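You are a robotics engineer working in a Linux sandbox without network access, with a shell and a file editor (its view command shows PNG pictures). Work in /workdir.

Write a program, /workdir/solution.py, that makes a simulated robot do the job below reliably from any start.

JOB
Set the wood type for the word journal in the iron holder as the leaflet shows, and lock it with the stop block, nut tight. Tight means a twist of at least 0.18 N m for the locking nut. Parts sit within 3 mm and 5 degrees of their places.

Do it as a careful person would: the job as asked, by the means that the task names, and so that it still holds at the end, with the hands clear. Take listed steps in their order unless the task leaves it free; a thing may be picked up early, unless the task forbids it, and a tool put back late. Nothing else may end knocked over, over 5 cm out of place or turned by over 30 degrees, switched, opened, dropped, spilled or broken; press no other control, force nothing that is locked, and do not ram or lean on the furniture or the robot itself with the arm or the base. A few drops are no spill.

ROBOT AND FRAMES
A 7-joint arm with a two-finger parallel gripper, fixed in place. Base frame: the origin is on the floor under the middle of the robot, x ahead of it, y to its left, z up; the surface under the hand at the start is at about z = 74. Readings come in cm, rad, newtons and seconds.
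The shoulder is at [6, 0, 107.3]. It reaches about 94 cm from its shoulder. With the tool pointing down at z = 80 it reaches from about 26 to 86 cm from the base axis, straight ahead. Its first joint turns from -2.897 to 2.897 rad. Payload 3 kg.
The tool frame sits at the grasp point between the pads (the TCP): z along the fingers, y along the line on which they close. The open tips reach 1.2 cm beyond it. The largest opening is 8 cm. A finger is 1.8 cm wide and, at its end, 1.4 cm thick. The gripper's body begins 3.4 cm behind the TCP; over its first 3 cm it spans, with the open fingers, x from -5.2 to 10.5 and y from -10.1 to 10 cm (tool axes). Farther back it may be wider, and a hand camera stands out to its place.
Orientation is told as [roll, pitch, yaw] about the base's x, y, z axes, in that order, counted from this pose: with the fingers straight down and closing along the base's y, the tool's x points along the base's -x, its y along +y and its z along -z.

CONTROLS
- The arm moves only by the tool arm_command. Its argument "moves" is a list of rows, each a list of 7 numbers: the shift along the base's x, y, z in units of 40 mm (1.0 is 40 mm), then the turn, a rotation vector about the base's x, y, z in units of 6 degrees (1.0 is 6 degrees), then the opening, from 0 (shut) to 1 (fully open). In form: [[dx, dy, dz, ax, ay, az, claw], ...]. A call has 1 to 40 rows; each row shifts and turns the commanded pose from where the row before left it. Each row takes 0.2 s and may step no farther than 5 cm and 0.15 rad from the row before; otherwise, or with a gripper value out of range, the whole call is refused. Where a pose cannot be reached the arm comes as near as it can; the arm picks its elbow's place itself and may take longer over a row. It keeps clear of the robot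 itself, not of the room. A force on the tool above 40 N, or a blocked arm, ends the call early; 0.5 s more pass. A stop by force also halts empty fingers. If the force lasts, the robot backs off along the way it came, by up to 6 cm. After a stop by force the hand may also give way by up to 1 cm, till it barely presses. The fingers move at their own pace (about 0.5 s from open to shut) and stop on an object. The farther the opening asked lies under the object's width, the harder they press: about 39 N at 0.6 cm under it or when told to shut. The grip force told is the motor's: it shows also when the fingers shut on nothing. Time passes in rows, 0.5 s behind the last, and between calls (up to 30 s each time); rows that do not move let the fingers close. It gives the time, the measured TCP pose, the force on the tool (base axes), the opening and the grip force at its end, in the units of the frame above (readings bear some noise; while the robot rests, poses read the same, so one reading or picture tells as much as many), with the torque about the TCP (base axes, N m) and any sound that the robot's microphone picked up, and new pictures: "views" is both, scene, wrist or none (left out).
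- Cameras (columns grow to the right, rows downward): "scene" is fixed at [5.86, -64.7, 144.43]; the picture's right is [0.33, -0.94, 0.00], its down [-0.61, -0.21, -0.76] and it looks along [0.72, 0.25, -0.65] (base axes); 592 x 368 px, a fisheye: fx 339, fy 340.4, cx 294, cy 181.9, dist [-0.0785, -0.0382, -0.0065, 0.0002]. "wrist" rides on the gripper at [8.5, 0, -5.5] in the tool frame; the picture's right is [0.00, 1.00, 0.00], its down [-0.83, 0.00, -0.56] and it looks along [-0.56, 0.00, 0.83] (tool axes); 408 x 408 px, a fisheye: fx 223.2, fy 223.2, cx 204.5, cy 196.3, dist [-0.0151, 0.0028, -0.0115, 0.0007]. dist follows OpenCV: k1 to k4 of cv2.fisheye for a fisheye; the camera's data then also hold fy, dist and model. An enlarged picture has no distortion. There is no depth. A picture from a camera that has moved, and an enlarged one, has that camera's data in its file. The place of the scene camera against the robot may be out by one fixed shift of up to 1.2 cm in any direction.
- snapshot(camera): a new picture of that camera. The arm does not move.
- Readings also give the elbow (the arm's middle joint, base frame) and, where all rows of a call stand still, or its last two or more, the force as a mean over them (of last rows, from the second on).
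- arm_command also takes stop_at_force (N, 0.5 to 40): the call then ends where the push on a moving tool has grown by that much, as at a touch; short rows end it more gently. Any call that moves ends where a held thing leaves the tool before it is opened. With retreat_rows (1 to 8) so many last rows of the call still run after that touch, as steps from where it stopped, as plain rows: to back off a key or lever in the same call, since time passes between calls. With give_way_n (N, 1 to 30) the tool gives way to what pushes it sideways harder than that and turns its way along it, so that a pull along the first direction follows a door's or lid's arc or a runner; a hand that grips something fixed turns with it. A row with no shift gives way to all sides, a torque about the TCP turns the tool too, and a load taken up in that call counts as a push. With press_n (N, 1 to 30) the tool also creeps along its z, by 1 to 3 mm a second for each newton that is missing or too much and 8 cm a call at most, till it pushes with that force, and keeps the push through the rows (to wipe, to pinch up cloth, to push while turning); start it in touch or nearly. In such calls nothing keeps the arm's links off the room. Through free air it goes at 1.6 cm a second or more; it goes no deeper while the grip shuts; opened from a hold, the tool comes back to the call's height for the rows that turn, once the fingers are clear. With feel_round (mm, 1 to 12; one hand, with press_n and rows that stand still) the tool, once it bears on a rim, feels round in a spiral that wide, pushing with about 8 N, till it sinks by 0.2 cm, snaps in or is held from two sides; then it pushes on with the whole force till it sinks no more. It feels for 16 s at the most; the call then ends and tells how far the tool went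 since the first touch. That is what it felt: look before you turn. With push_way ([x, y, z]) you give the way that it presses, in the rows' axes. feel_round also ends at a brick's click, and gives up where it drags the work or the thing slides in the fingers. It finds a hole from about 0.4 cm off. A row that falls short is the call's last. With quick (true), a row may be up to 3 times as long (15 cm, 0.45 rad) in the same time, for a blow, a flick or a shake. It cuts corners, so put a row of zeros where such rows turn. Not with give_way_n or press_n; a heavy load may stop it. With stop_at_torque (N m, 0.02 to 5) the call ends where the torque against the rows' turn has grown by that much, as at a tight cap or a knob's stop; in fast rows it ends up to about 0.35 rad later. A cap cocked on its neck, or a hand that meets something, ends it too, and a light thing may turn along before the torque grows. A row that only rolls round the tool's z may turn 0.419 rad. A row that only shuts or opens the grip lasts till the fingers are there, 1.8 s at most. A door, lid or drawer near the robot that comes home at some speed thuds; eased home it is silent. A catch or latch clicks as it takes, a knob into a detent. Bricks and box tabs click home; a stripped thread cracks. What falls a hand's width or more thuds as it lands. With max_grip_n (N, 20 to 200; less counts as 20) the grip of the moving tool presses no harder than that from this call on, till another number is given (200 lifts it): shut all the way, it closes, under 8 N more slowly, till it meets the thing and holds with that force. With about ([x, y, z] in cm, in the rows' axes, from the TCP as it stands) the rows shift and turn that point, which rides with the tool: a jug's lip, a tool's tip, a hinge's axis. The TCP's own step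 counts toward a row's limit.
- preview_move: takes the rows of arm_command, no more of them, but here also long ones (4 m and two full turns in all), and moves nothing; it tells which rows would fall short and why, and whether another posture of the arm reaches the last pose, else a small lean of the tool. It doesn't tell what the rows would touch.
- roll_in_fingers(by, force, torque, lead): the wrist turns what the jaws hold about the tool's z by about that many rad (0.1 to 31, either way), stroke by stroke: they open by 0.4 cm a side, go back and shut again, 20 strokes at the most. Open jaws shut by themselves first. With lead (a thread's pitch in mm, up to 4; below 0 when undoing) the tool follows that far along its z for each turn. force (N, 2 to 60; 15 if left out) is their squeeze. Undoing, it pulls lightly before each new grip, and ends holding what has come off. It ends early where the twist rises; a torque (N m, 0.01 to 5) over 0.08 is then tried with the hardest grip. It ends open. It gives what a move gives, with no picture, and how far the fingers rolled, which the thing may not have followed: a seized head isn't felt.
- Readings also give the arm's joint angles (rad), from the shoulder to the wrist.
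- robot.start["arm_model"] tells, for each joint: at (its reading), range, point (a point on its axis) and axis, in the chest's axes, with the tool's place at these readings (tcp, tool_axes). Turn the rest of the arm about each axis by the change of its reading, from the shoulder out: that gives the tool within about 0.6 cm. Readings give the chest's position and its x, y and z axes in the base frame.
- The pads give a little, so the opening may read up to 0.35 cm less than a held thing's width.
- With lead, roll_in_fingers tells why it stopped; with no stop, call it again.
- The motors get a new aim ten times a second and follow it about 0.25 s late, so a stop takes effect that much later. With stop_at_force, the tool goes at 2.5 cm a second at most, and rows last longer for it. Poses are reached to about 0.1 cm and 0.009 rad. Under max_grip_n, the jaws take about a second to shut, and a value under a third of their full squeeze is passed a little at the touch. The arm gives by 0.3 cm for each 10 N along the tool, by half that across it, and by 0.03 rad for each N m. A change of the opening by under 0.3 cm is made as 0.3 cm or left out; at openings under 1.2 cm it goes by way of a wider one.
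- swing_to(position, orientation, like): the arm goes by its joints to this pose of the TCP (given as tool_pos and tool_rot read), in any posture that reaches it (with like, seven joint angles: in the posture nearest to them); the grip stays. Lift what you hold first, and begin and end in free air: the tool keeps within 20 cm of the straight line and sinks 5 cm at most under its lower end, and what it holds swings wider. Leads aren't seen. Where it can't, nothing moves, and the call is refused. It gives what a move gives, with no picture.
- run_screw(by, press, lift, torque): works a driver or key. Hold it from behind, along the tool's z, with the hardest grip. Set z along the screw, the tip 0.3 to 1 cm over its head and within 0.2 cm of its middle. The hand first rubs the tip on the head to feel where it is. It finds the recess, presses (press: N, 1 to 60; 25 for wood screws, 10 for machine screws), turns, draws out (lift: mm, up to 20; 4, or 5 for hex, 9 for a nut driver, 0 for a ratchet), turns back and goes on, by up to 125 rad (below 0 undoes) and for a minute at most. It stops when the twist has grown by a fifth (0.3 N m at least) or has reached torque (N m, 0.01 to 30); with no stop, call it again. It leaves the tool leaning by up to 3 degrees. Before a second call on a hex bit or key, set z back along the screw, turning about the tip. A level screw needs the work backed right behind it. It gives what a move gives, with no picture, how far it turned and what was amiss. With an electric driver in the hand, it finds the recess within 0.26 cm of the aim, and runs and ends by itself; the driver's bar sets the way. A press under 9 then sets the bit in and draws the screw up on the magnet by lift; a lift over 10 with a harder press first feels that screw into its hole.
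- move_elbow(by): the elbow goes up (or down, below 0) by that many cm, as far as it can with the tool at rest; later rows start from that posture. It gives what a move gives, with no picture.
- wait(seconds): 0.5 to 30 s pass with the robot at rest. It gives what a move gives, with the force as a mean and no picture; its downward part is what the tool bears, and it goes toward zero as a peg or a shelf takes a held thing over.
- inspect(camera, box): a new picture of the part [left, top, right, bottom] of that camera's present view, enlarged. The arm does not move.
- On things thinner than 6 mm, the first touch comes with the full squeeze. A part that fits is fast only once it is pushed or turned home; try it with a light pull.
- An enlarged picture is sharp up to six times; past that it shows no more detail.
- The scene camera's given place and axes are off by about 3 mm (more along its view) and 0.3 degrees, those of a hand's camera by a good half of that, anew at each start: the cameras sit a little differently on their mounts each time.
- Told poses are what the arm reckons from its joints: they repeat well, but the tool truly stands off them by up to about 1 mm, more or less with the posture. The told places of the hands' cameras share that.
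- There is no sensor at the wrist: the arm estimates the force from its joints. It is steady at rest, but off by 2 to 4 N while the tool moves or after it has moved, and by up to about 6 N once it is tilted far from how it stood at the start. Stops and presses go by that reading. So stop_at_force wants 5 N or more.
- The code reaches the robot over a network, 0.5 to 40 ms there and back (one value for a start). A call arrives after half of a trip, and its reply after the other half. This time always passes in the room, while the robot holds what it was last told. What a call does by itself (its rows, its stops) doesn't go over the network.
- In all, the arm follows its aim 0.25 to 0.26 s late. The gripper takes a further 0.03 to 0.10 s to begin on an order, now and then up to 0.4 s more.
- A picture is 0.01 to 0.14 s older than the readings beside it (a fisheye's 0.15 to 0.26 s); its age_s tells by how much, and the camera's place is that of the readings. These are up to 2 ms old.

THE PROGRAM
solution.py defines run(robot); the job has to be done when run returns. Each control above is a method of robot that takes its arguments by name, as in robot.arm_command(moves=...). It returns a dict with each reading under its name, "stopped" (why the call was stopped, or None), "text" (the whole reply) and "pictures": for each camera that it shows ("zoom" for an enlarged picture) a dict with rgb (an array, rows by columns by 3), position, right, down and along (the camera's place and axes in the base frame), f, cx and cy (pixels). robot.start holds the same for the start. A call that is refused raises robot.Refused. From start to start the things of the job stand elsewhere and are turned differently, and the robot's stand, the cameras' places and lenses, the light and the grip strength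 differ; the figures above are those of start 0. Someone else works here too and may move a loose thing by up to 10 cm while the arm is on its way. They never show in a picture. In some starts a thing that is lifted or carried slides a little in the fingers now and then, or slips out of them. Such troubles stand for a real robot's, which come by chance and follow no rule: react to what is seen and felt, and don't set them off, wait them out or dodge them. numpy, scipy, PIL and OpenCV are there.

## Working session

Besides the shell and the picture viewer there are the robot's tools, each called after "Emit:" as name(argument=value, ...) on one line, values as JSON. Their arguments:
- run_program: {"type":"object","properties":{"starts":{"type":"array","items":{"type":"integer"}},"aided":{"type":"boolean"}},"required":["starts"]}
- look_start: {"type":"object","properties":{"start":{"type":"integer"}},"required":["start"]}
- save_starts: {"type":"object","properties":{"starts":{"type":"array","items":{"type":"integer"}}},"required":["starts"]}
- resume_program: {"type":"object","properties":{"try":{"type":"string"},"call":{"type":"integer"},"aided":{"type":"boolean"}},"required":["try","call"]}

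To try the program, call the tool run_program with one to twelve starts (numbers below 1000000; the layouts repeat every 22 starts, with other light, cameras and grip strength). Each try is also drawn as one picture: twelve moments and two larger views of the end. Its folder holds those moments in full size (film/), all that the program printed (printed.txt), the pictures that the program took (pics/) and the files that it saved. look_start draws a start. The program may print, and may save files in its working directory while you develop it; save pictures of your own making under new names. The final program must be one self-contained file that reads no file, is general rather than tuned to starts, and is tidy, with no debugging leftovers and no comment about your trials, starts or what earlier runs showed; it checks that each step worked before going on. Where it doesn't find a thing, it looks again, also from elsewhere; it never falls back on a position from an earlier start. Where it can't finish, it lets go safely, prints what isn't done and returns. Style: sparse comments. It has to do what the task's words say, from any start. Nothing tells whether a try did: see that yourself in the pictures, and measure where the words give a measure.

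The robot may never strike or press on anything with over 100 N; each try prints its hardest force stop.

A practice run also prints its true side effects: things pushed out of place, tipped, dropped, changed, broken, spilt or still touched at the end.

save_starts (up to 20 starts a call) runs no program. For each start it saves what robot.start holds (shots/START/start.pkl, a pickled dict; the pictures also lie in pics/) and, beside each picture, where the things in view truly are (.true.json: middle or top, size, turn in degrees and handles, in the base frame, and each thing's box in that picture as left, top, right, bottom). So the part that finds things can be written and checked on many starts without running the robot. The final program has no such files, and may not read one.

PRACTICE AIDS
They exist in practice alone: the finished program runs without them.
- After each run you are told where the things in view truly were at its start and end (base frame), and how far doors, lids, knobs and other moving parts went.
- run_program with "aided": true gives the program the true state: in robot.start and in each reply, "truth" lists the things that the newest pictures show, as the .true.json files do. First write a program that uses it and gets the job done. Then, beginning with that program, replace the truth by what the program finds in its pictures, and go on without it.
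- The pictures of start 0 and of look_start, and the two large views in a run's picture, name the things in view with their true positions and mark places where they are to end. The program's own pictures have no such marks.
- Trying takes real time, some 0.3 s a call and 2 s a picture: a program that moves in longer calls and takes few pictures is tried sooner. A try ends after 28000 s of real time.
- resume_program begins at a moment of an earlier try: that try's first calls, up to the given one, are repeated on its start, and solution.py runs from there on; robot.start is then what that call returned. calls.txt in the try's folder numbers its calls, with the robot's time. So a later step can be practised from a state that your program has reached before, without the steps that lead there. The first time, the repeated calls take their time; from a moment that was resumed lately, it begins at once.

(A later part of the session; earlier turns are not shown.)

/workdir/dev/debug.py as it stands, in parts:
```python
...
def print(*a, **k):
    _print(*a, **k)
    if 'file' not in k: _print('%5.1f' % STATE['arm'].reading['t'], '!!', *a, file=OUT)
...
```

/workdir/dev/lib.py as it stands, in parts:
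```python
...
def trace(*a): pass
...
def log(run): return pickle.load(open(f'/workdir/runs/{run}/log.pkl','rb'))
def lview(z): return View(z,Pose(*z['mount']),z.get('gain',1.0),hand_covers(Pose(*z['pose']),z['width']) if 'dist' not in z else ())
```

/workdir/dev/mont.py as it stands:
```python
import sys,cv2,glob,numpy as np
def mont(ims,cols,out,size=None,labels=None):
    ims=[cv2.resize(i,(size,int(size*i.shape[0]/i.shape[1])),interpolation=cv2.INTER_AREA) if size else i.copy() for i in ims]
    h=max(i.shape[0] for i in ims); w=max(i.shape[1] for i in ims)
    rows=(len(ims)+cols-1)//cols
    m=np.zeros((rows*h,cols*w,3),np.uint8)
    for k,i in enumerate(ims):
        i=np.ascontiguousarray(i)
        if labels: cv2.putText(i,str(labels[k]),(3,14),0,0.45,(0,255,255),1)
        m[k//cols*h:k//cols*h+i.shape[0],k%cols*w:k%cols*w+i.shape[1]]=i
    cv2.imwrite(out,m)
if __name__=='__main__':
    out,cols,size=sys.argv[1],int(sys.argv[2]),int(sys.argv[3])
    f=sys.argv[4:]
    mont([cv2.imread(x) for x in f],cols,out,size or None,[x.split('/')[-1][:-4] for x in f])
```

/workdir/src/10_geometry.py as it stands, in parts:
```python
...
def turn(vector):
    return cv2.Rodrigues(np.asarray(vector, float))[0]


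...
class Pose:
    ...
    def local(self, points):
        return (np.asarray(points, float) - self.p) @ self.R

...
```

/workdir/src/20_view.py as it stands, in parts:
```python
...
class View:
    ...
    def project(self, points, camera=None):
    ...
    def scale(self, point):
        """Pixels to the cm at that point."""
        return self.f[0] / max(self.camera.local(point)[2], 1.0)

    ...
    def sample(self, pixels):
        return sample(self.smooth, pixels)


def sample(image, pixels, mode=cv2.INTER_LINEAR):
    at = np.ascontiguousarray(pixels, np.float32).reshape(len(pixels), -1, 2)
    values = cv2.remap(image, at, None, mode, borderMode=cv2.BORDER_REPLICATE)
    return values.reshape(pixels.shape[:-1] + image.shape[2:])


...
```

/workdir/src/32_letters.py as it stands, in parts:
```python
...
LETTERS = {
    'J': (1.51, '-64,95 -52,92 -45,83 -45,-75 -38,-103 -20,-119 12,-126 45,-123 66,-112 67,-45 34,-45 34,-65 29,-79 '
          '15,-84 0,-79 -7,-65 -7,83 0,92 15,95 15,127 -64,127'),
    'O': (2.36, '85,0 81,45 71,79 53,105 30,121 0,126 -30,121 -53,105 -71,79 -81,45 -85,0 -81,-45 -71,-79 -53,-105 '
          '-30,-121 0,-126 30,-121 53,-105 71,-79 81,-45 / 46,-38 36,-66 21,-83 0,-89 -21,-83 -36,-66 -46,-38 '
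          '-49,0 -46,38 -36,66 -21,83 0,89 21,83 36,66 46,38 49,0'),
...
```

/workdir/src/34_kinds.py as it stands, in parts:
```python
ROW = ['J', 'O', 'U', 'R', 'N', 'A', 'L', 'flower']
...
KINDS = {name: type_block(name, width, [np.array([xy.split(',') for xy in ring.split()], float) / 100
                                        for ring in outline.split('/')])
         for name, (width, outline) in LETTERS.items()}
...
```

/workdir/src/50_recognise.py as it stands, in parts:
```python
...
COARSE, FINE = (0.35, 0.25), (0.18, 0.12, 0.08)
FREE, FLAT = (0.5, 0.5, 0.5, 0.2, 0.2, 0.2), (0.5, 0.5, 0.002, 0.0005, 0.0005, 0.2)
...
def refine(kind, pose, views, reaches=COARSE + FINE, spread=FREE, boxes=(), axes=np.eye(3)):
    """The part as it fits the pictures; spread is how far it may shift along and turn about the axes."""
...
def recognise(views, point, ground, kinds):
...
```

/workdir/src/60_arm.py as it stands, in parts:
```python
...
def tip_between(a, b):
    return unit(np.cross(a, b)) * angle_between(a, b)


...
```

```bash
cd /workdir && cat src/80_job*; cat dev/build.py dev/debug.py dev/lib.py dev/pics.py
```

```text
# ---------------------------------------------------------------- handling

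CARRY = STUD_TOP + 1.0
TWIST, PITCH = 0.3, 0.1
THREAD = 0.62
SIDEWAYS = [(0, 0), (0, 0.09), (0, -0.09), (-0.2, 0.17), (-0.2, -0.17)]
ROUNDABOUT = [(0, 0)] + [r * turn(Z * a * DEG)[:2, 0] for r in (0.1, 0.19) for a in (180, 60, -60, 120, -120, 0)]


class Setter(Looker):
    def __init__(self, robot):
        super().__init__(robot)
        self.failed = []

    def choose(self, grasps):
        """The best grasp that the arm reaches and that hasn't failed before."""
        fresh = [g for g in grasps if not any(length([g.tool.p, tool.p]) < 0.7 and (g.tool.R * tool.R).sum(0).min() > 0.95
                                              for tool in self.failed)]
        for grasp in fresh[:12]:
            above = grasp.tool.moved(HOVER * Z)
            if self.arm.can_follow(self.way_to(above) + glide(above, grasp.tool, 1.5)):
                return grasp
        return None

    def take(self, part, grasp):
        arm, bench = self.arm, self.bench
        self.travel(grasp.tool.moved(HOVER * Z))
        views, boxes = part.views + [arm.zoom(part.pose.p, 8)], bench.things(part)
        now = refine(part.kind, part.pose, views[-1:], boxes=boxes)
        trace('hover', now.support, now.pose.p - part.pose.p)
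        if now.support < 0.4 or length([now.pose.p, part.pose.p]) > 0.7:
            raise Trouble('it no longer lies where it was seen')
        now = refine(part.kind, part.pose, views, boxes=boxes)
        now = self.laid_flat(now, views, 0.3) or now
        grasp.tool, part.pose = now.pose @ part.pose.inverse() @ grasp.tool, now.pose
        self.failed.append(grasp.tool)
        arm.opening = grasp.opening
        self.go(glide(arm.tool, grasp.tool.moved(3 * Z)))
        if not arm.move(grasp.tool, 0.4, stop_at_force=10) and arm.tool.p[2] > grasp.tool.p[2] + 0.2:
            raise Trouble('the fingers met something on their way down')
        if length([arm.tool.p, grasp.tool.p]) > 0.15:
            arm.move(grasp.tool)
        arm.grip(0)
        trace('gripped', arm.width, span(part, arm.tool), arm.tool.p - grasp.tool.p, arm.reading['force'])
        if not 2 * part.kind.half.min() - 0.6 < arm.width < span(part, arm.tool) + 0.3:
            arm.grip(max(grasp.opening, arm.width + 0.6))
            raise Trouble('the fingers did not get it')
        self.failed.pop()
        in_hand = arm.tool.inverse() @ part.pose
        self.held = Part(part.kind, in_hand.moved(-Y * in_hand.p[1]))
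        bench.loose.remove(part)

    def lift(self):
        """Raises the held part till it clears the stud and whatever lies about."""
        tool, part = self.arm.tool, self.held.at(self.arm.tool)
        rise = self.bench.holder.p[2] + CARRY - part.pose.p[2] + part.kind.depth(part.pose.R)
        if rise > 0.2:
            self.go(glide(tool, tool.moved(min(rise, 1.5) * Z), 0.5) + glide(tool.moved(min(rise, 1.5) * Z), tool.moved(rise * Z), 2))

    def let_go(self):
        """Opens the fingers a little and lifts them clear."""
        part = self.held.at(self.arm.tool)
        self.arm.grip(self.arm.width + 1.2)
        self.held = None
        self.withdraw()
        return part

    def withdraw(self):
        arm = self.arm
        arm.shift(2.5 * Z, 0.8, still=0)
        arm.opening = OPEN
        arm.shift((HOVER - 2.5) * Z, still=2)

    def put_down(self):
        """Sets the held part on a free spot of the board, as upright as the grasp allows."""
        arm, bench = self.arm, self.bench
        self.lift()
        for tool in itertools.islice(releases(bench, self.held, arm.tool, arm.width + 1.7), 20):
            above = tool.moved(CARRY * Z)
            path = self.way_to(above)
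            if arm.can_follow(path + glide(above, tool, 1.5)):
                self.go(path + glide(above, tool.moved(0.8 * Z), 2))
                arm.move(tool, 0.1, stop_at_force=6)
                trace('put', arm.tool.p - tool.p, arm.reading['force'], arm.reading['stopped'], bench.holder.local(tool.p))
                bench.loose.append(self.let_go())
                return
        raise Trouble('there is no free spot to set it down')

    def restage(self, part):
        """Brings a part into the open, or else a neighbour that is in the hand's way."""
        bench = self.bench
        near = [p for p in bench.loose if p is not part and p.kind.name in STEPS and length([p.pose.p, part.pose.p]) < 7]
        for other in [part] + near:
            if other is not part:
                other = other in bench.loose and self.examine(other)
            grasp = other and other.kind.name in STEPS and self.choose(shifting_grasps(bench, other))
            if grasp:
                trace('shift', other.kind.name, grasp.cost, grasp.opening, grasp.tool.R[:, 2])
                self.take(other, grasp)
                return self.put_down()
        self.failed = []
        raise Trouble('the hand has no room to take it')

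    def measure_held(self):
        """Finds the held part in the fingers, and the holder under it."""
        arm, bench, held = self.arm, self.bench, self.held
        pose = arm.tool @ held.pose
        view = arm.zoom(pose.p, 6)
        part = refine(held.kind, pose, [view], spread=(0.3, 0.1, 0.15, 0.01, 0.1, 0.01), axes=arm.tool.R)
        if held.kind.name == 'nut' and angle_between(part.pose.R[:, 2], pose.R[:, 2]) < 9 * DEG:
            part = refine(held.kind, pose, [view], spread=(0.3, 0.1, 0.15, 0.001, 0.001, 0.001), axes=arm.tool.R)
        trace('in hand', part.support, (arm.tool.inverse() @ part.pose).p - held.pose.p, turn_vector(arm.tool.R.T @ part.pose.R @ pose.R.T @ arm.tool.R) / DEG)
        if part.support < 0.35:
            raise Trouble('it has shifted in the fingers')
        held.pose = arm.tool.inverse() @ part.pose
        below = bench.holder(seat(held.kind.name).p * X + 2 * Z)
        if not self.fit_holder([arm.zoom(below, 13)], COARSE + FINE, (0.05, 0.3, 0.005)):
            raise Trouble('the holder is not where it was')

    def lower(self, goal, nudges, slack):
        """Lowers the held part to within slack of the goal; where it catches, a little to one side."""
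        arm, bench = self.arm, self.bench
        for tries, nudge in enumerate(nudges):
            aim = goal.moved(bench.holder.R[:, :2] @ nudge)
            arm.settle(aim.moved((arm.tool.p[2] - aim.p[2] + 0.15 * (tries > 0)) * Z))
            for _ in range(3):
                start = arm.tool.p[2]
                arm.move(aim, 0.1, stop_at_force=7)
                trace('down', nudge, bench.holder.R.T @ (arm.tool.p - goal.p), arm.reading['force'], bool(arm.reading['stopped']))
                if arm.width < 1:
                    raise Trouble('it slipped out of the fingers')
                if arm.tool.p[2] - goal.p[2] < slack:
                    return
                if start - arm.tool.p[2] < 0.3:
                    break
        raise Trouble('it does not go down into its place')

    def seat_held(self):
        arm, bench, kind = self.arm, self.bench, self.held.kind
        name, along = kind.name, bench.holder.R[:, 0]
        if name == 'stop' and arm.width > kind.half[:2].sum() - 0.03:
            raise Trouble('it was taken by its longer side')
        back = 0.03 * (name == 'stop')
        if name in ROW:
            before = [p.pose.p[0] - seat(n).p[0] for n, p in bench.seated.items()][-1:]
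            back = 0.3 - min(before + [0])
        foot = seat(name).p[2] - kind.half[2]
        self.lift()
        self.travel(seating_tool(bench, kind, self.held.pose).moved((CARRY - foot) * Z - back * along))
        self.measure_held()
        goal = seating_tool(bench, kind, self.held.pose).moved(0.06 * Z)
        if gap(goal(finger_points(arm.width)), bench.fittings()) < 0.02 or gap(goal(BODY_POINTS), bench.solids()) < 0.3:
            raise Trouble('it has shifted in the fingers')
        entry = goal.moved(-back * along)
        self.go(glide(arm.tool, entry.moved(((RED_TOP if name in ROW else STUD_TOP) + 0.2 - foot) * Z), 1.0))
        if name == 'nut':
            self.lower(entry.moved((THREAD - 0.2) * Z), ROUNDABOUT, 0.33)
            return self.screw_on()
        self.lower(entry, SIDEWAYS if name in ROW else ROUNDABOUT, 0.2)
        if name in ROW:
            arm.move(goal.moved(0.2 * along), 0.07, stop_at_force=10)
            trace('slid', bench.holder.R.T @ (arm.tool.p - goal.p), arm.reading['force'], bool(arm.reading['stopped']))
        self.let_go()
        bench.seated[name] = Part(kind, seat(name))
        self.check_seated(list(bench.seated)[-2:])

    def find_seated(self, name):
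        """The part as it sits in the holder, in the holder's frame."""
        bench, part = self.bench, self.bench.seated[name]
        view = self.arm.zoom(bench.holder(part.pose.p), 8)
        others = [b.at(bench.holder) for b in HOLDER_BOXES + [p.box for p in bench.seated.values() if p is not part]]
        readings = [refine(part.kind, bench.holder @ part.pose.moved(-d * X), [view], spread=FLAT, boxes=others) for d in (0, 0.4)]
        return max(readings, key=lambda p: p.support).at(bench.holder.inverse())

    def check_seated(self, names):
        """Where one of these parts is out of place, it and all after it count as loose again."""
        bench = self.bench
        for name in names:
            part = self.find_seated(name)
            off = part.pose.p - seat(name).p
            trace('seated', name, part.support, off, turn_vector(part.pose.R) / DEG)
            if part.support < 0.35 or np.linalg.norm(off) > (0.7 if name in ROW[:-1] else 0.25):
                for later in STEPS[STEPS.index(name):len(bench.seated)]:
                    bench.loose.append(bench.seated.pop(later).at(bench.holder))
                raise Trouble(f'{TITLES[name]} is not in its place')
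            bench.seated[name] = part

    def screw_on(self):
        """Runs the nut down the stud till it is tight."""
        arm, bench, nut = self.arm, self.bench, self.held
        bottom, self.held = seating_tool(bench, nut.kind, nut.pose).p[2], None
        start, rolled = arm.tool, 0.0
        bench.loose.append(nut.at(arm.tool))
        while rolled < 3 * THREAD / PITCH * np.pi:
            arm.reading = arm.robot.roll_in_fingers(by=20, force=15, torque=TWIST, lead=10 * PITCH)
            arm.opening = arm.width
            trace('rolled', arm.tool.p[2] - bottom, arm.reading['fingers rolled'], arm.width, arm.reading['stopped'])
            rolled += max(abs(arm.reading['fingers rolled']), 3)
            if 'torque' in (arm.reading['stopped'] or ''):
                break
            height = max(start.p[2] - rolled / (2 * np.pi) * PITCH, bottom)
            arm.move(Pose((*start.p[:2], height), arm.tool.R), 0.2, stop_at_force=8)
        else:
            raise Trouble('it does not come tight')
        self.withdraw()
        bench.loose.pop()
        bench.seated['nut'] = Part(nut.kind, seat('nut'))
        self.check_seated(['nut'])

    def recover(self):
        """Gets the hand clear and empty, and finds out how the holder and the row stand."""
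        arm, bench = self.arm, self.bench
        arm.follow([])
        if self.held and arm.width < 1:
            fallen = self.held.at(arm.tool)
            fallen.pose.p[2] = bench.level(fallen.pose.p) + fallen.kind.depth(fallen.pose.R)
            bench.loose.append(fallen)
            self.held = None
        if self.held:
            self.lift()
        elif arm.opening < OPEN or not bench.is_free(arm.tool, OPEN):
            self.withdraw()
        if self.held:
            self.put_down()
        if self.find_holder():
            self.calibrate()
        if bench.seated and self.face(bench.row()[-1].pose.p, self.slants()[0], 28):
            self.check_seated(list(bench.seated))
        self.scan(bench.holder.p, 15)

    def advance(self, name):
        """Seats the part, or does one thing that has to come first."""
        bench = self.bench
        part = self.locate(name)
        place = seat(name)
        room = box(place.p[0] - part.kind.half[0] - 0.8, place.p[0] + part.kind.half[0], -4, 4, 0, 9).at(bench.holder)
        for other in bench.loose:
            if other is not part and gap(other.box.surface(0.5), [room]) < 0:
                other = self.examine(other)
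                return other and self.restage(other)
        grasp = self.choose(square_grasps(bench, part))
        if grasp is None:
            return self.restage(part)
        trace('square', grasp.cost, grasp.opening)
        self.take(part, grasp)
        self.seat_held()

    def work(self):
        tries, shaken = dict.fromkeys(STEPS, 0), False
        while len(self.bench.seated) < len(STEPS):
            name = STEPS[len(self.bench.seated)]
            tries[name] += 1
            if tries[name] > 20:
                raise Trouble(f'{TITLES[name]} could not be set')
            try:
                if shaken:
                    self.recover()
                else:
                    self.advance(name)
                shaken = False
            except Trouble as trouble:
                print(f'While setting {TITLES[name]}: {trouble}.')
                shaken = True

    def stand_clear(self):
        if self.held and self.arm.width > 1:
            self.put_down()
        self.arm.opening = OPEN
        self.arm.shift(max(TABLE + 20 - self.arm.tool.p[2], 0) * Z, still=3)


def run(robot):
    setter = Setter(robot)
    for stage in (setter.prepare, setter.work):
        try:
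            stage()
        except Missing as missing:
            print(f'Could not find {missing}.')
            break
        except (Trouble, robot.Refused) as trouble:
            print(f'Gave up: {trouble}.')
            break
    try:
        setter.stand_clear()
    except (Trouble, robot.Refused) as trouble:
        print(f'Could not stand clear: {trouble}.')
    left = [TITLES[name] for name in STEPS if name not in setter.bench.seated]
    print(f"Not set: {', '.join(left)}." if left else 'The type is set and locked.')
import glob,sys
s=''.join(open(f).read() for f in sorted(glob.glob('/workdir/src/*.py')))
for f in sys.argv[1:]: s+='\n'+open(f'/workdir/dev/{f}.py').read()
compile(s,'solution','exec'); open('/workdir/solution.py','w').write(s.rstrip()+'\n'); print(len(s.splitlines()),'lines')
import pickle, traceback, sys, time
LOG, TRUTH, STATE = [], {}, {}
OUT = open('trace.txt', 'w', buffering=1)
def rnd(x):
    if isinstance(x, (float, np.floating)): return round(float(x), 2)
    if isinstance(x, (np.ndarray, list, tuple)): return str(np.round(np.array(x, float), 2).tolist()).replace(' ', '')
    return x
def trace(*a):
    print('%5.1f' % STATE['arm'].reading['t'], *[rnd(x) for x in a], file=OUT)
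_print = print
def print(*a, **k):
    _print(*a, **k)
    if 'file' not in k: _print('%5.1f' % STATE['arm'].reading['t'], '!!', *a, file=OUT)
def short(n): return {'flower block':'flower','stop block':'stop','locking nut':'nut'}.get(n) or (n.split()[1].upper() if n.startswith('letter') else n)
def note(r):
    t = r.get('truth') or []
    for x in (t['things'] if isinstance(t, dict) else t): TRUTH[short(x['name'])] = x
class Spy:
    def __init__(s, robot): s.robot, s.start, s.Refused = robot, robot.start, robot.Refused; note(s.start)
    def __getattr__(s, name):
        def call(**k):
            r = getattr(s.robot, name)(**k); note(r); STATE['calls'] = STATE.get('calls', 0) + 1
            if name == 'preview_move' and 'would fall short' in r: print('      preview:', repr(r['text'])[:130], file=OUT)
            if r.get('stopped') and 'stop_at_force' not in k: print('      stopped:', r['stopped'], r.get('force'), 'call', STATE['calls'], file=OUT)
            for p in r['pictures'].values():
                a = STATE['arm']; z = dict(p); z.update(tag='%.0f' % a.reading['t'], pose=(a.tool.p, a.tool.R), width=a.width, truth=dict(TRUTH), mount=(a.mount.p, a.mount.R), holder=(STATE['w'].bench.holder.p, STATE['w'].bench.holder.R), gain=a.gain, call=STATE['calls']); LOG.append(z)
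            return r
        return call
_init = Setter.__init__
def init(self, robot):
    _init(self, robot); STATE['arm'] = self.arm; STATE['w'] = self
Setter.__init__ = init
_run = run
def run(robot):
    t0 = time.time()
    try: _run(Spy(robot))
    except Exception: traceback.print_exc(file=sys.stdout); traceback.print_exc(file=OUT)
    print('calls', STATE.get('calls'), 'pics', len(LOG), 'real', round(time.time() - t0), file=OUT)
    pickle.dump(LOG, open('log.pkl', 'wb'))
import glob,pickle,sys
sys.path.insert(0,'/workdir/dev')
from mont import mont
def trace(*a): pass
for _f in sorted(glob.glob('/workdir/src/*.py')): exec(compile(open(_f).read(),_f,'exec'))
def logs(pat='/workdir/runs/00[78]*'):
    return {r.split('start')[-1]:pickle.load(open(r+'/log.pkl','rb')) for r in sorted(glob.glob(pat))}
def draw(view,shape,pose,covers=(),k=1):
    im=cv2.resize(np.ascontiguousarray(view.rgb[...,::-1]),None,fx=k,fy=k,interpolation=cv2.INTER_CUBIC)
    P,N,S=shape.edges(pose,view,covers)
    for u,s in zip(view.project(pose(P)),S):
        cv2.circle(im,tuple(np.round(((u+.5)*k-.5)*16).astype(int)),16,{0:(255,0,255),INK:(255,255,0)}.get(s,(0,255,0)),-1,shift=4)
    return im
def short(n): return {'flower block':'flower','stop block':'stop','locking nut':'nut'}.get(n) or n.split()[1].upper()
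def mkview(z,m,gain=1.0):
    return View(z,Pose(m[:3],turn(m[3:])),gain,hand_covers(Pose(*z['pose']),z['width']) if 'dist' not in z else ())
def gainof(L):
    z=[z for z in L if z['tag']=='wide'][1]; g=np.median(z['rgb'][:60].reshape(-1,3).astype(float),0); return g.mean()/g
def log(run): return pickle.load(open(f'/workdir/runs/{run}/log.pkl','rb'))
def lview(z): return View(z,Pose(*z['mount']),z.get('gain',1.0),hand_covers(Pose(*z['pose']),z['width']) if 'dist' not in z else ())
import sys,pickle
sys.path.insert(0,'/workdir/dev')
from mont import mont
# pics.py run t0 t1 [cols size]
run,t0,t1=sys.argv[1],float(sys.argv[2]),float(sys.argv[3])
cols,size=(int(sys.argv[4]),int(sys.argv[5])) if len(sys.argv)>4 else (5,300)
L=[(i,z) for i,z in enumerate(pickle.load(open(f'/workdir/runs/{run}/log.pkl','rb'))) if t0<=float(z['tag'])<=t1]
mont([z['rgb'][...,::-1] for i,z in L][:40],cols,'/tmp/a.png',size,[f"{i} t{z['tag']}" for i,z in L])
```

```bash
cd /workdir && cat runs/013_start17/trace.txt | cut -c1-170 | head -150; ls runs
```

```text
  4.1 holder 0.59 [-0.05,0.15] 0.01
 16.0 holder 0.63 [-0.15,-0.08] 0.06 [0.02,-0.1,0.08] [-0.02,0.05,-0.07]
 21.1 leaflet [[-23.71,19.03,-0.78],[25.33,19.0,-0.78],[0.82,33.22,23.93]]
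 23.7 saw 1 [-27.13,3.42,0.8] A 0.86 0.44 [65.77,25.54,76.16]
 23.7 saw 1 [-31.35,-7.08,0.8] O 0.89 0.45 [55.3,29.39,76.21]
 23.7 saw 1 [-20.64,-0.39,0.8] T 0.84 0.34 [63.53,18.43,76.09]
 30.1 saw 1 [-21.62,16.21,0.8] L 0.88 0.38 [78.49,19.69,75.2]
 30.1 saw 1 [-24.42,10.41,0.8] R 0.81 0.33 [73.28,23.16,76.1]
 34.6 saw 1 [2.87,9.38,0.8] N 0.82 0.32 [70.93,-3.76,76.12]
 34.6 saw 1 [1.28,15.58,0.8] stop 0.9 15.32 [77.69,-2.55,75.32]
 40.3 saw 1 [20.16,1.26,0.8] E 0.82 0.12 [63.47,-21.56,76.16]
 43.3 saw 1 [8.98,12.87,0.8] nut 0.86 10.95 [75.47,-10.51,75.55]
 47.5 saw 1 [30.88,13.14,0.8] U 0.83 0.52 [75.56,-32.29,76.03]
 47.5 saw 1 [32.66,-0.76,0.8] J 0.87 0.66 [62.29,-33.91,76.05]
 47.5 saw 1 [43.06,-0.37,0.8] flower 0.51 178.46 [60.75,-45.64,75.12]
 47.5 saw 1 [41.36,-1.97,0.8] flower 0.73 171.78 [59.25,-43.83,75.18]
 65.1 saw 1 [29.85,-13.55,0.8] flower 0.87 0.42 [49.45,-29.97,75.4]
 68.0 saw 1 [32.34,-0.3,1.15] J 0.88 2.86 [62.29,-33.9,76.13]
 68.0 examined J 0.88 0.89 0.0 [62.27,-33.9,76.05]
 68.0 square 0.15 4.97
 72.9 hover 0.85 [0.01,0.03,0.0]
 77.6 gripped 3.32 3.37 [-0.0,-0.07,-0.01] [0.4,-0.2,0.5]
 82.3 in hand 0.85 [0.0,-0.04,0.02] [-0.02,1.07,0.01]
 82.3 holder 0.66 [-0.0,0.01] -0.01
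 90.9 down [0.0,0.0] [-0.03,-0.01,-0.05] [0.3,-1.4,2.7] False
 93.2 slid [0.04,-0.05,-0.05] [0.7,5.0,1.3] False
 97.7 seated J 0.77 [0.01,-0.06,0.0] [0.0,0.0,-0.04]
101.0 saw 1 [-30.97,-7.23,1.31] O 0.88 0.31 [55.34,29.42,76.15]
101.0 examined O 0.88 0.84 0.0 [55.33,29.43,76.05]
101.0 square 0.15 4.97
104.5 hover 0.93 [0.03,0.02,0.02]
109.2 gripped 3.32 3.38 [0.12,0.03,-0.02] [0.6,-0.2,0.9]
115.1 in hand 0.84 [0.07,-0.04,-0.01] [0.05,-0.52,-0.03]
115.1 holder 0.6 [0.02,-0.0] -0.07
120.9 down [0.0,0.0] [-0.03,0.02,-0.05] [-2.3,-0.9,2.2] False
123.2 slid [0.05,0.01,0.05] [0.9,3.7,0.8] False
127.3 seated J 0.7 [-0.0,-0.01,0.0] [0.0,0.0,-0.2]
127.3 seated O 0.77 [0.01,-0.01,0.0] [-0.0,0.0,0.2]
129.6 saw 1 [30.7,13.01,1.13] U 0.85 0.34 [75.59,-32.29,76.13]
129.6 examined U 0.85 0.81 0.0 [75.59,-32.27,76.05]
129.6 square 0.03 4.97
133.6 hover 0.92 [-0.1,-0.02,-0.01]
138.8 gripped 3.32 3.38 [0.02,0.04,-0.03] [0.5,-1.3,0.0]
144.3 in hand 0.76 [0.11,-0.05,-0.11] [0.0,-0.21,-0.02]
144.3 holder 0.63 [-0.0,0.01] 0.02
150.8 down [0.0,0.0] [-0.0,0.04,0.01] [1.1,0.1,2.4] False
153.2 slid [0.06,-0.05,0.0] [3.0,2.8,0.9] False
156.8 seated O 0.59 [-0.02,0.0,0.0] [-0.0,0.0,0.8]
156.8 seated U 0.78 [0.01,-0.0,0.0] [-0.0,0.0,-0.2]
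159.5 saw 1 [-24.75,10.71,1.2] R 0.76 0.49 [73.35,23.12,76.04]
159.5 examined R 0.76 0.71 0.0 [73.35,23.12,76.05]
159.5 square 0.25 4.97
167.5 hover 0.79 [-0.05,0.01,0.03]
172.2 gripped 3.32 3.38 [0.02,-0.08,0.02] [0.1,-1.9,0.7]
180.3 in hand 0.79 [0.2,-0.03,-0.06] [0.06,-0.99,-0.04]
180.3 holder 0.52 [0.0,-0.02] 0.06
189.9 down [0.0,0.0] [-0.02,0.01,-0.02] [0.2,-1.1,0.9] False
192.2 slid [0.1,-0.03,-0.02] [2.2,3.0,-1.3] False
195.8 seated U 0.63 [0.03,-0.0,0.0] [-0.0,0.0,0.06]
195.8 seated R 0.55 [0.05,-0.0,0.0] [-0.0,0.0,0.46]
197.6 saw 1 [2.18,8.37,1.22] N 0.84 0.94 [70.98,-3.75,76.09]
197.6 examined N 0.84 0.78 0.0 [70.98,-3.74,76.05]
197.6 square 0.02 4.97
201.3 hover 0.91 [-0.03,-0.07,0.01]
206.5 gripped 3.32 3.38 [-0.09,-0.01,-0.03] [0.2,-2.4,1.1]
211.2 in hand 0.82 [0.06,-0.05,-0.02] [0.02,-0.23,-0.0]
211.2 holder 0.47 [0.0,0.02] 0.01
217.0 down [0.0,0.0] [-0.0,0.01,0.07] [-0.2,-0.3,1.2] False
219.4 slid [0.1,0.02,-0.04] [-1.9,4.3,0.0] False
223.0 seated R 0.5 [0.03,0.01,0.0] [-0.0,0.0,1.2]
223.0 seated N 0.73 [0.05,-0.03,0.0] [-0.0,0.0,-0.09]
225.7 saw 1 [-27.12,3.22,1.26] A 0.87 1.35 [65.88,25.55,76.12]
225.7 examined A 0.87 0.83 0.0 [65.86,25.56,76.05]
225.7 square 0.13 4.97
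231.2 hover 0.92 [-0.04,-0.07,0.0]
235.9 gripped 3.32 3.38 [-0.05,0.05,-0.06] [1.2,-2.1,0.5]
241.6 in hand 0.87 [0.14,-0.06,0.02] [0.06,-0.09,-0.04]
241.6 holder 0.57 [-0.0,0.03] 0.05
250.0 down [0.0,0.0] [-0.09,-0.02,-0.01] [-0.7,-0.7,1.2] False
252.6 slid [0.17,-0.0,-0.03] [-1.9,3.2,-1.1] False
257.0 seated N 0.59 [0.04,-0.06,0.0] [-0.0,0.0,-0.35]
257.0 seated A 0.74 [0.07,-0.04,0.0] [0.0,0.0,0.12]
259.6 saw 1 [-21.24,15.92,0.3] L 0.88 0.72 [78.56,19.57,75.26]
259.6 examined L 0.88 0.83 0.0 [78.55,19.59,75.15]
259.6 shift L 0.08 3.47 [0.14,0.01,-0.99]
266.7 hover 0.84 [-0.11,0.03,0.06]
271.4 gripped 1.83 1.88 [-0.0,0.06,-0.08] [0.1,-0.5,2.2]
279.1 put [0.0,0.03,0.01] [0.4,-0.8,0.6] None [-25.95,-6.55,1.65]
284.5 saw 1 [-26.0,-6.51,1.17] L 0.86 2.11 [56.06,24.28,76.19]
284.5 examined L 0.86 0.84 0.0 [56.09,24.26,76.05]
284.5 square 0.03 4.97
289.4 hover 0.92 [-0.02,0.06,0.0]
294.7 gripped 3.32 3.38 [0.02,-0.02,0.06] [0.5,-0.8,1.5]
299.2 in hand 0.88 [-0.08,-0.0,0.05] [-0.11,0.41,0.1]
299.2 holder 0.52 [-0.0,-0.05] -0.03
299.2 !! While setting the L block: it has shifted in the fingers.
306.0 put [0.01,-0.0,0.0] [-0.8,-0.1,0.9] None [-23.86,-6.48,2.41]
312.6 holder 0.48 [0.1,0.06] 0.22
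314.0 seated J 0.56 [0.0,-0.05,0.0] [-0.0,0.0,-0.3]
314.0 seated O 0.61 [0.03,-0.05,0.0] [-0.0,0.0,-1.13]
314.0 seated U 0.58 [0.05,-0.03,0.0] [-0.0,0.0,-0.9]
314.0 seated R 0.4 [0.1,-0.05,0.0] [-0.0,0.0,0.06]
314.0 seated N 0.48 [0.03,-0.05,0.0] [-0.0,0.0,0.34]
314.0 seated A 0.55 [0.05,0.02,0.0] [-0.0,0.0,0.1]
316.8 saw 1 [-23.96,-6.46,1.17] L 0.85 0.21 [56.14,22.34,76.11]
316.8 examined L 0.85 0.84 0.0 [56.15,22.35,76.05]
316.8 square 0.0 4.97
320.0 hover 0.9 [-0.02,-0.01,0.02]
324.7 gripped 3.32 3.39 [0.01,-0.03,0.07] [-0.6,-1.0,1.1]
329.2 in hand 0.88 [-0.01,-0.03,-0.03] [0.06,-0.26,-0.02]
329.2 holder 0.54 [0.0,0.02] -0.04
335.9 down [0.0,0.0] [-0.02,-0.01,0.67] [0.2,0.7,1.2] True
338.0 down [0.0,0.0] [-0.01,-0.01,-0.02] [0.9,-1.4,1.0] False
340.4 slid [0.09,-0.0,-0.04] [0.8,3.0,-1.3] False
344.0 seated A 0.56 [0.07,-0.01,0.0] [-0.0,0.0,0.84]
344.0 seated L 0.7 [0.11,-0.02,0.0] [0.0,0.0,0.03]
346.8 saw 1 [28.38,-13.16,0.5] flower 0.91 0.35 [49.48,-29.9,75.22]
346.8 examined flower 0.91 0.89 0.0 [49.49,-29.9,75.15]
346.8 square 0.0 4.97
349.2 hover 0.87 [-0.04,0.0,-0.01]
353.9 gripped 3.32 3.38 [0.0,-0.05,-0.07] [0.1,-1.4,0.9]
359.4 in hand 0.9 [0.07,-0.05,0.02] [0.07,-0.05,-0.05]
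359.4 holder 0.6 [-0.0,-0.01] -0.02
365.0 down [0.0,0.0] [-0.02,0.01,0.06] [1.1,-0.9,0.4] False
367.4 slid [0.12,0.02,-0.05] [-0.8,2.3,0.8] False
371.0 seated L 0.63 [0.07,-0.0,0.0] [0.0,0.0,0.3]
371.0 seated flower 0.69 [0.07,0.01,0.0] [-0.0,0.0,-0.01]
373.0 saw 1 [0.97,15.12,0.42] stop 0.93 15.6 [77.66,-2.41,75.44]
377.3 saw 2 [0.86,15.1,0.64] stop 0.83 14.88 [77.68,-2.44,75.55]
377.3 examined stop 0.83 0.83 14.88 [77.68,-2.44,75.55]
377.3 shift stop 1.85 4.97 [0.26,0.34,-0.9]
383.1 hover 0.84 [0.09,0.03,-0.1]
387.8 gripped 3.37 3.38 [0.05,-0.04,0.06] [1.0,-0.4,0.5]
396.5 put [-0.02,0.08,0.06] [0.6,-0.7,0.5] None [-23.67,-6.54,2.74]
402.7 saw 1 [-24.03,-6.54,1.19] stop 0.86 1.62 [56.04,22.33,75.72]
407.0 saw 2 [-23.89,-6.5,0.86] stop 0.86 0.45 [56.07,22.3,75.76]
407.0 examined stop 0.86 0.86 0.45 [56.07,22.3,75.76]
407.0 square 0.01 4.97
411.5 hover 0.93 [-0.01,0.06,-0.02]
416.2 gripped 3.38 3.38 [0.02,0.05,-0.04] [-0.2,-0.5,1.9]
420.2 in hand 0.92 [-0.06,-0.03,0.03] [-0.08,-0.58,0.05]
420.2 holder 0.33 [0.0,0.01] 0.04
420.2 !! While setting the stop block: the holder is not where it was.
426.4 put [0.01,0.06,0.08] [-0.4,-1.1,0.4] None [-23.94,-6.55,2.29]
433.2 holder 0.42 [0.08,0.05] 0.18
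434.8 seated J 0.56 [-0.03,-0.05,0.0] [-0.0,0.0,-0.1]
434.8 seated O 0.63 [-0.0,-0.06,0.0] [-0.0,0.0,-0.2]
434.8 seated U 0.65 [0.01,-0.02,0.0] [-0.0,0.0,-1.02]
434.8 seated R 0.42 [0.04,-0.08,0.0] [-0.0,0.0,-0.88]
434.8 seated N 0.52 [0.05,-0.02,0.0] [-0.0,0.0,-2.39]
002_start1
004_start16
005_start2
006_start2
007_start13
007_start16
008_start23
008_start25
008_start26
008_start27
008_start28
008_start33
008_start37
008_start42
008_start43
009_start0
010_start10
010_start2
011_start10
011_start2
012_start10
012_start2
013_start10
013_start17
013_start9
014_start9
015_start9
016_start9
017_start9
018_start9
```

```bash
cd /workdir && cat > dev/rect.py <<'EOF'
import sys; sys.path.insert(0,'/workdir/dev')
exec(open('/workdir/dev/lib.py').read())
import re
res={}
for run in ['013_start10','013_start17','013_start9']:
    L=log(run)
    for line in open(f'/workdir/runs/{run}/trace.txt'):
        m=re.match(r'\s*([\d.]+) examined (\w+) ([\d.]+) ([\d.]+) ([\d.]+) \[(.*)\]',line)
        if not m or m[2] not in ROW or float(m[5])>1: continue
        t=float(m[1]); p=np.array(eval(m[6]))
        zs=[z for z in L if abs(float(z['tag'])-t)<=0.51]
        v=lview(zs[0])
        r=recognise([v],p,p[2]-1.15,[KINDS[m[2]]])[0]
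        R=turn(tip_between(r.pose.R[:,2],Z))@r.pose.R
        part=refine(r.kind,Pose(p,R),[v],COARSE[1:]+FINE,FLAT)
        res.setdefault(m[2],[]).append((v,part))
        print(run,m[2],round(part.support,2),np.round(part.pose.local(v.camera.p),1),round(v.scale(p),1))
S=160
def rect(v,pose,z=1.16):
    g=np.stack(np.meshgrid(np.arange(-1.5*S,1.5*S)/S,-np.arange(-1.7*S,1.7*S)/S),-1)
    P=pose(np.dstack([g,np.full(g.shape[:2],z)]))
    return sample(v.rgb.astype(np.float32),v.project(P),cv2.INTER_CUBIC)
pickle.dump({n:[(rect(v,p.pose),p.pose.local(v.camera.p)) for v,p in l] for n,l in res.items()},open('/tmp/rect.pkl','wb'))
EOF
python3 dev/rect.py
```

```text
013_start10 J 0.88 [-3.  -0.8 19.6] 43.4
013_start10 O 0.86 [ 1.9 -3.1 19.7] 43.3
013_start10 U 0.82 [-2.9 -0.4 19.6] 43.5
013_start10 U 0.85 [ 3.6  1.  19.6] 42.6
013_start10 U 0.87 [ 0.2 -3.3 19.8] 42.8
013_start10 U 0.85 [ 0.4 -3.3 20.2] 42.0
013_start10 U 0.86 [ 0.4 -3.4 19.8] 42.4
013_start10 U 0.87 [ 0.  -3.2 19.7] 43.0
013_start10 U 0.85 [ 0.3 -3.3 19.8] 42.7
013_start10 U 0.85 [ 0.2 -3.3 19.9] 42.6
013_start10 U 0.87 [-2.  -2.8 19.9] 42.9
013_start10 R 0.72 [ 2.2  2.7 19.7] 42.6
013_start10 N 0.78 [ 2.3 -2.1 19.7] 43.2
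013_start10 A 0.8 [ 2.1  2.5 19.8] 43.4
013_start10 L 0.86 [-3.1 -1.  19.8] 42.8
013_start10 L 0.85 [ 0.1  3.3 19.9] 42.7
013_start10 L 0.86 [ 3.1 -1.1 20.4] 41.7
013_start10 L 0.86 [ 3.  -1.4 19.8] 42.8
013_start17 J 0.89 [ 0.2 -3.  19.6] 43.4
013_start17 O 0.84 [-2.   2.2 19.8] 43.0
013_start17 U 0.81 [ 1.5  2.7 19.7] 43.2
013_start17 R 0.71 [-3.1 -0.  19.7] 43.3
013_start17 N 0.78 [ 1.9  2.4 19.8] 43.2
013_start17 A 0.83 [-1.   2.9 19.7] 43.2
013_start17 L 0.83 [ 2.8  1.  19.7] 43.6
013_start17 L 0.84 [-0.4 -3.  19.6] 43.4
013_start17 L 0.84 [ 2.5 -2.  19.6] 43.4
013_start17 flower 0.89 [-3.  -1.2 19.8] 42.9
013_start9 J 0.9 [ 2.8  0.3 19.6] 43.5
013_start9 O 0.84 [-0.6 -2.8 19.6] 43.5
013_start9 U 0.83 [-2.1 -1.8 19.8] 43.2
013_start9 N 0.76 [-1.   2.6 19.7] 43.5
013_start9 A 0.81 [-2.  -2.1 19.8] 43.1
013_start9 L 0.86 [ 2.8 -1.  19.8] 43.2
013_start9 flower 0.88 [-1.   2.6 20. ] 42.9
```

```bash
cd /workdir && cat > dev/rect2.py <<'EOF'
import sys; sys.path.insert(0,'/workdir/dev')
exec(open('/workdir/dev/lib.py').read())
D=pickle.load(open('/tmp/rect.pkl','rb')); S=160
ims=[]
for n in sys.argv[1:]:
    l=D[n]
    for im,eye in l[:2]:
        im=np.clip(im,0,255).astype(np.uint8)[...,::-1].copy()
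        for x in np.arange(-1.5,1.6,0.5):
            cv2.line(im,(int((x+1.5)*S),0),(int((x+1.5)*S),544),(120,120,120),1); cv2.line(im,(0,int((1.7-x)*S)),(480,int((1.7-x)*S)),(120,120,120),1)
        for ring in LETTERS[n][1].split('/'):
            r=np.array([xy.split(',') for xy in ring.split()],float)/100
            cv2.polylines(im,[np.round(np.column_stack([r[:,0]+1.5,1.7-r[:,1]])*S).astype(np.int32)],True,(0,255,0),1)
        cv2.putText(im,str(np.round(eye[:2],1)),(5,15),0,0.5,(255,255,255))
        ims.append(im)
rows=[np.hstack(ims[i:i+4]+[ims[0]*0]*(4-len(ims[i:i+4]))) for i in range(0,len(ims),4)]
cv2.imwrite('/tmp/a.png',np.vstack(rows))
EOF
python3 dev/rect2.py R N A U; grep -n "U\b\|!!" runs/013_start10/trace.txt | cut -c1-150 | head -70
```

```text
14: 53.4 saw 1 [32.09,11.04,0.8] U 0.87 0.16 [73.57,-33.08,75.99]
38:124.5 saw 1 [32.02,11.2,1.09] U 0.86 0.24 [73.5,-33.06,75.98]
39:124.5 examined U 0.86 0.82 0.0 [73.5,-33.08,76.05]
42:132.3 !! While setting the U block: it no longer lies where it was seen.
47:158.0 saw 1 [31.91,10.83,1.15] U 0.84 0.56 [73.71,-33.66,76.03]
48:158.0 examined U 0.84 0.85 0.0 [73.71,-33.65,76.05]
54:175.2 !! While setting the U block: the holder is not where it was.
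59:191.5 saw 1 [18.01,-6.44,1.19] U 0.87 1.04 [56.38,-19.16,76.09]
60:191.5 examined U 0.87 0.87 0.0 [56.39,-19.17,76.05]
66:204.9 !! While setting the U block: the holder is not where it was.
71:220.9 saw 1 [17.96,-6.42,1.58] U 0.87 0.79 [56.41,-18.97,76.02]
72:220.9 examined U 0.87 0.85 0.0 [56.41,-18.98,76.05]
78:234.4 !! While setting the U block: the holder is not where it was.
83:251.0 saw 1 [17.98,-6.53,1.21] U 0.87 0.75 [56.34,-19.14,76.1]
84:251.0 examined U 0.87 0.86 0.0 [56.34,-19.15,76.05]
87:255.7 !! While setting the U block: it no longer lies where it was seen.
92:263.5 saw 1 [23.48,-5.82,0.8] U 0.84 0.16 [57.17,-24.53,76.01]
93:271.6 saw 1 [23.36,-5.49,1.11] U 0.87 0.94 [57.21,-24.52,76.09]
94:271.6 examined U 0.87 0.87 0.0 [57.22,-24.54,76.05]
100:285.4 !! While setting the U block: the holder is not where it was.
105:302.0 saw 1 [17.99,-6.46,1.21] U 0.87 1.11 [56.38,-19.15,76.12]
106:302.0 examined U 0.87 0.85 0.0 [56.39,-19.16,76.05]
112:315.5 !! While setting the U block: the holder is not where it was.
117:331.9 saw 1 [17.97,-6.4,1.25] U 0.87 1.15 [56.44,-19.15,76.11]
118:331.9 examined U 0.87 0.85 0.0 [56.44,-19.16,76.05]
130:370.4 !! While setting the U block: it does not go down into its place.
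136:404.1 saw 1 [17.67,-6.27,1.18] U 0.87 0.33 [56.1,-19.3,76.06]
137:404.1 examined U 0.87 0.87 0.0 [56.1,-19.31,76.05]
146:435.2 seated U 0.75 [0.06,-0.0,0.0] [-0.0,0.0,-0.06]
156:468.5 seated U 0.62 [0.03,0.01,0.0] [-0.0,0.0,-0.1]
192:572.5 !! While setting the L block: it has shifted in the fingers.
197:585.8 seated U 0.68 [-0.02,-0.05,0.0] [-0.0,0.0,-0.04]
208:600.0 !! While setting the L block: it has shifted in the fingers.
213:614.2 seated U 0.64 [-0.02,-0.05,0.0] [-0.0,0.0,0.48]
274:927.2 !! The type is set and locked.
```

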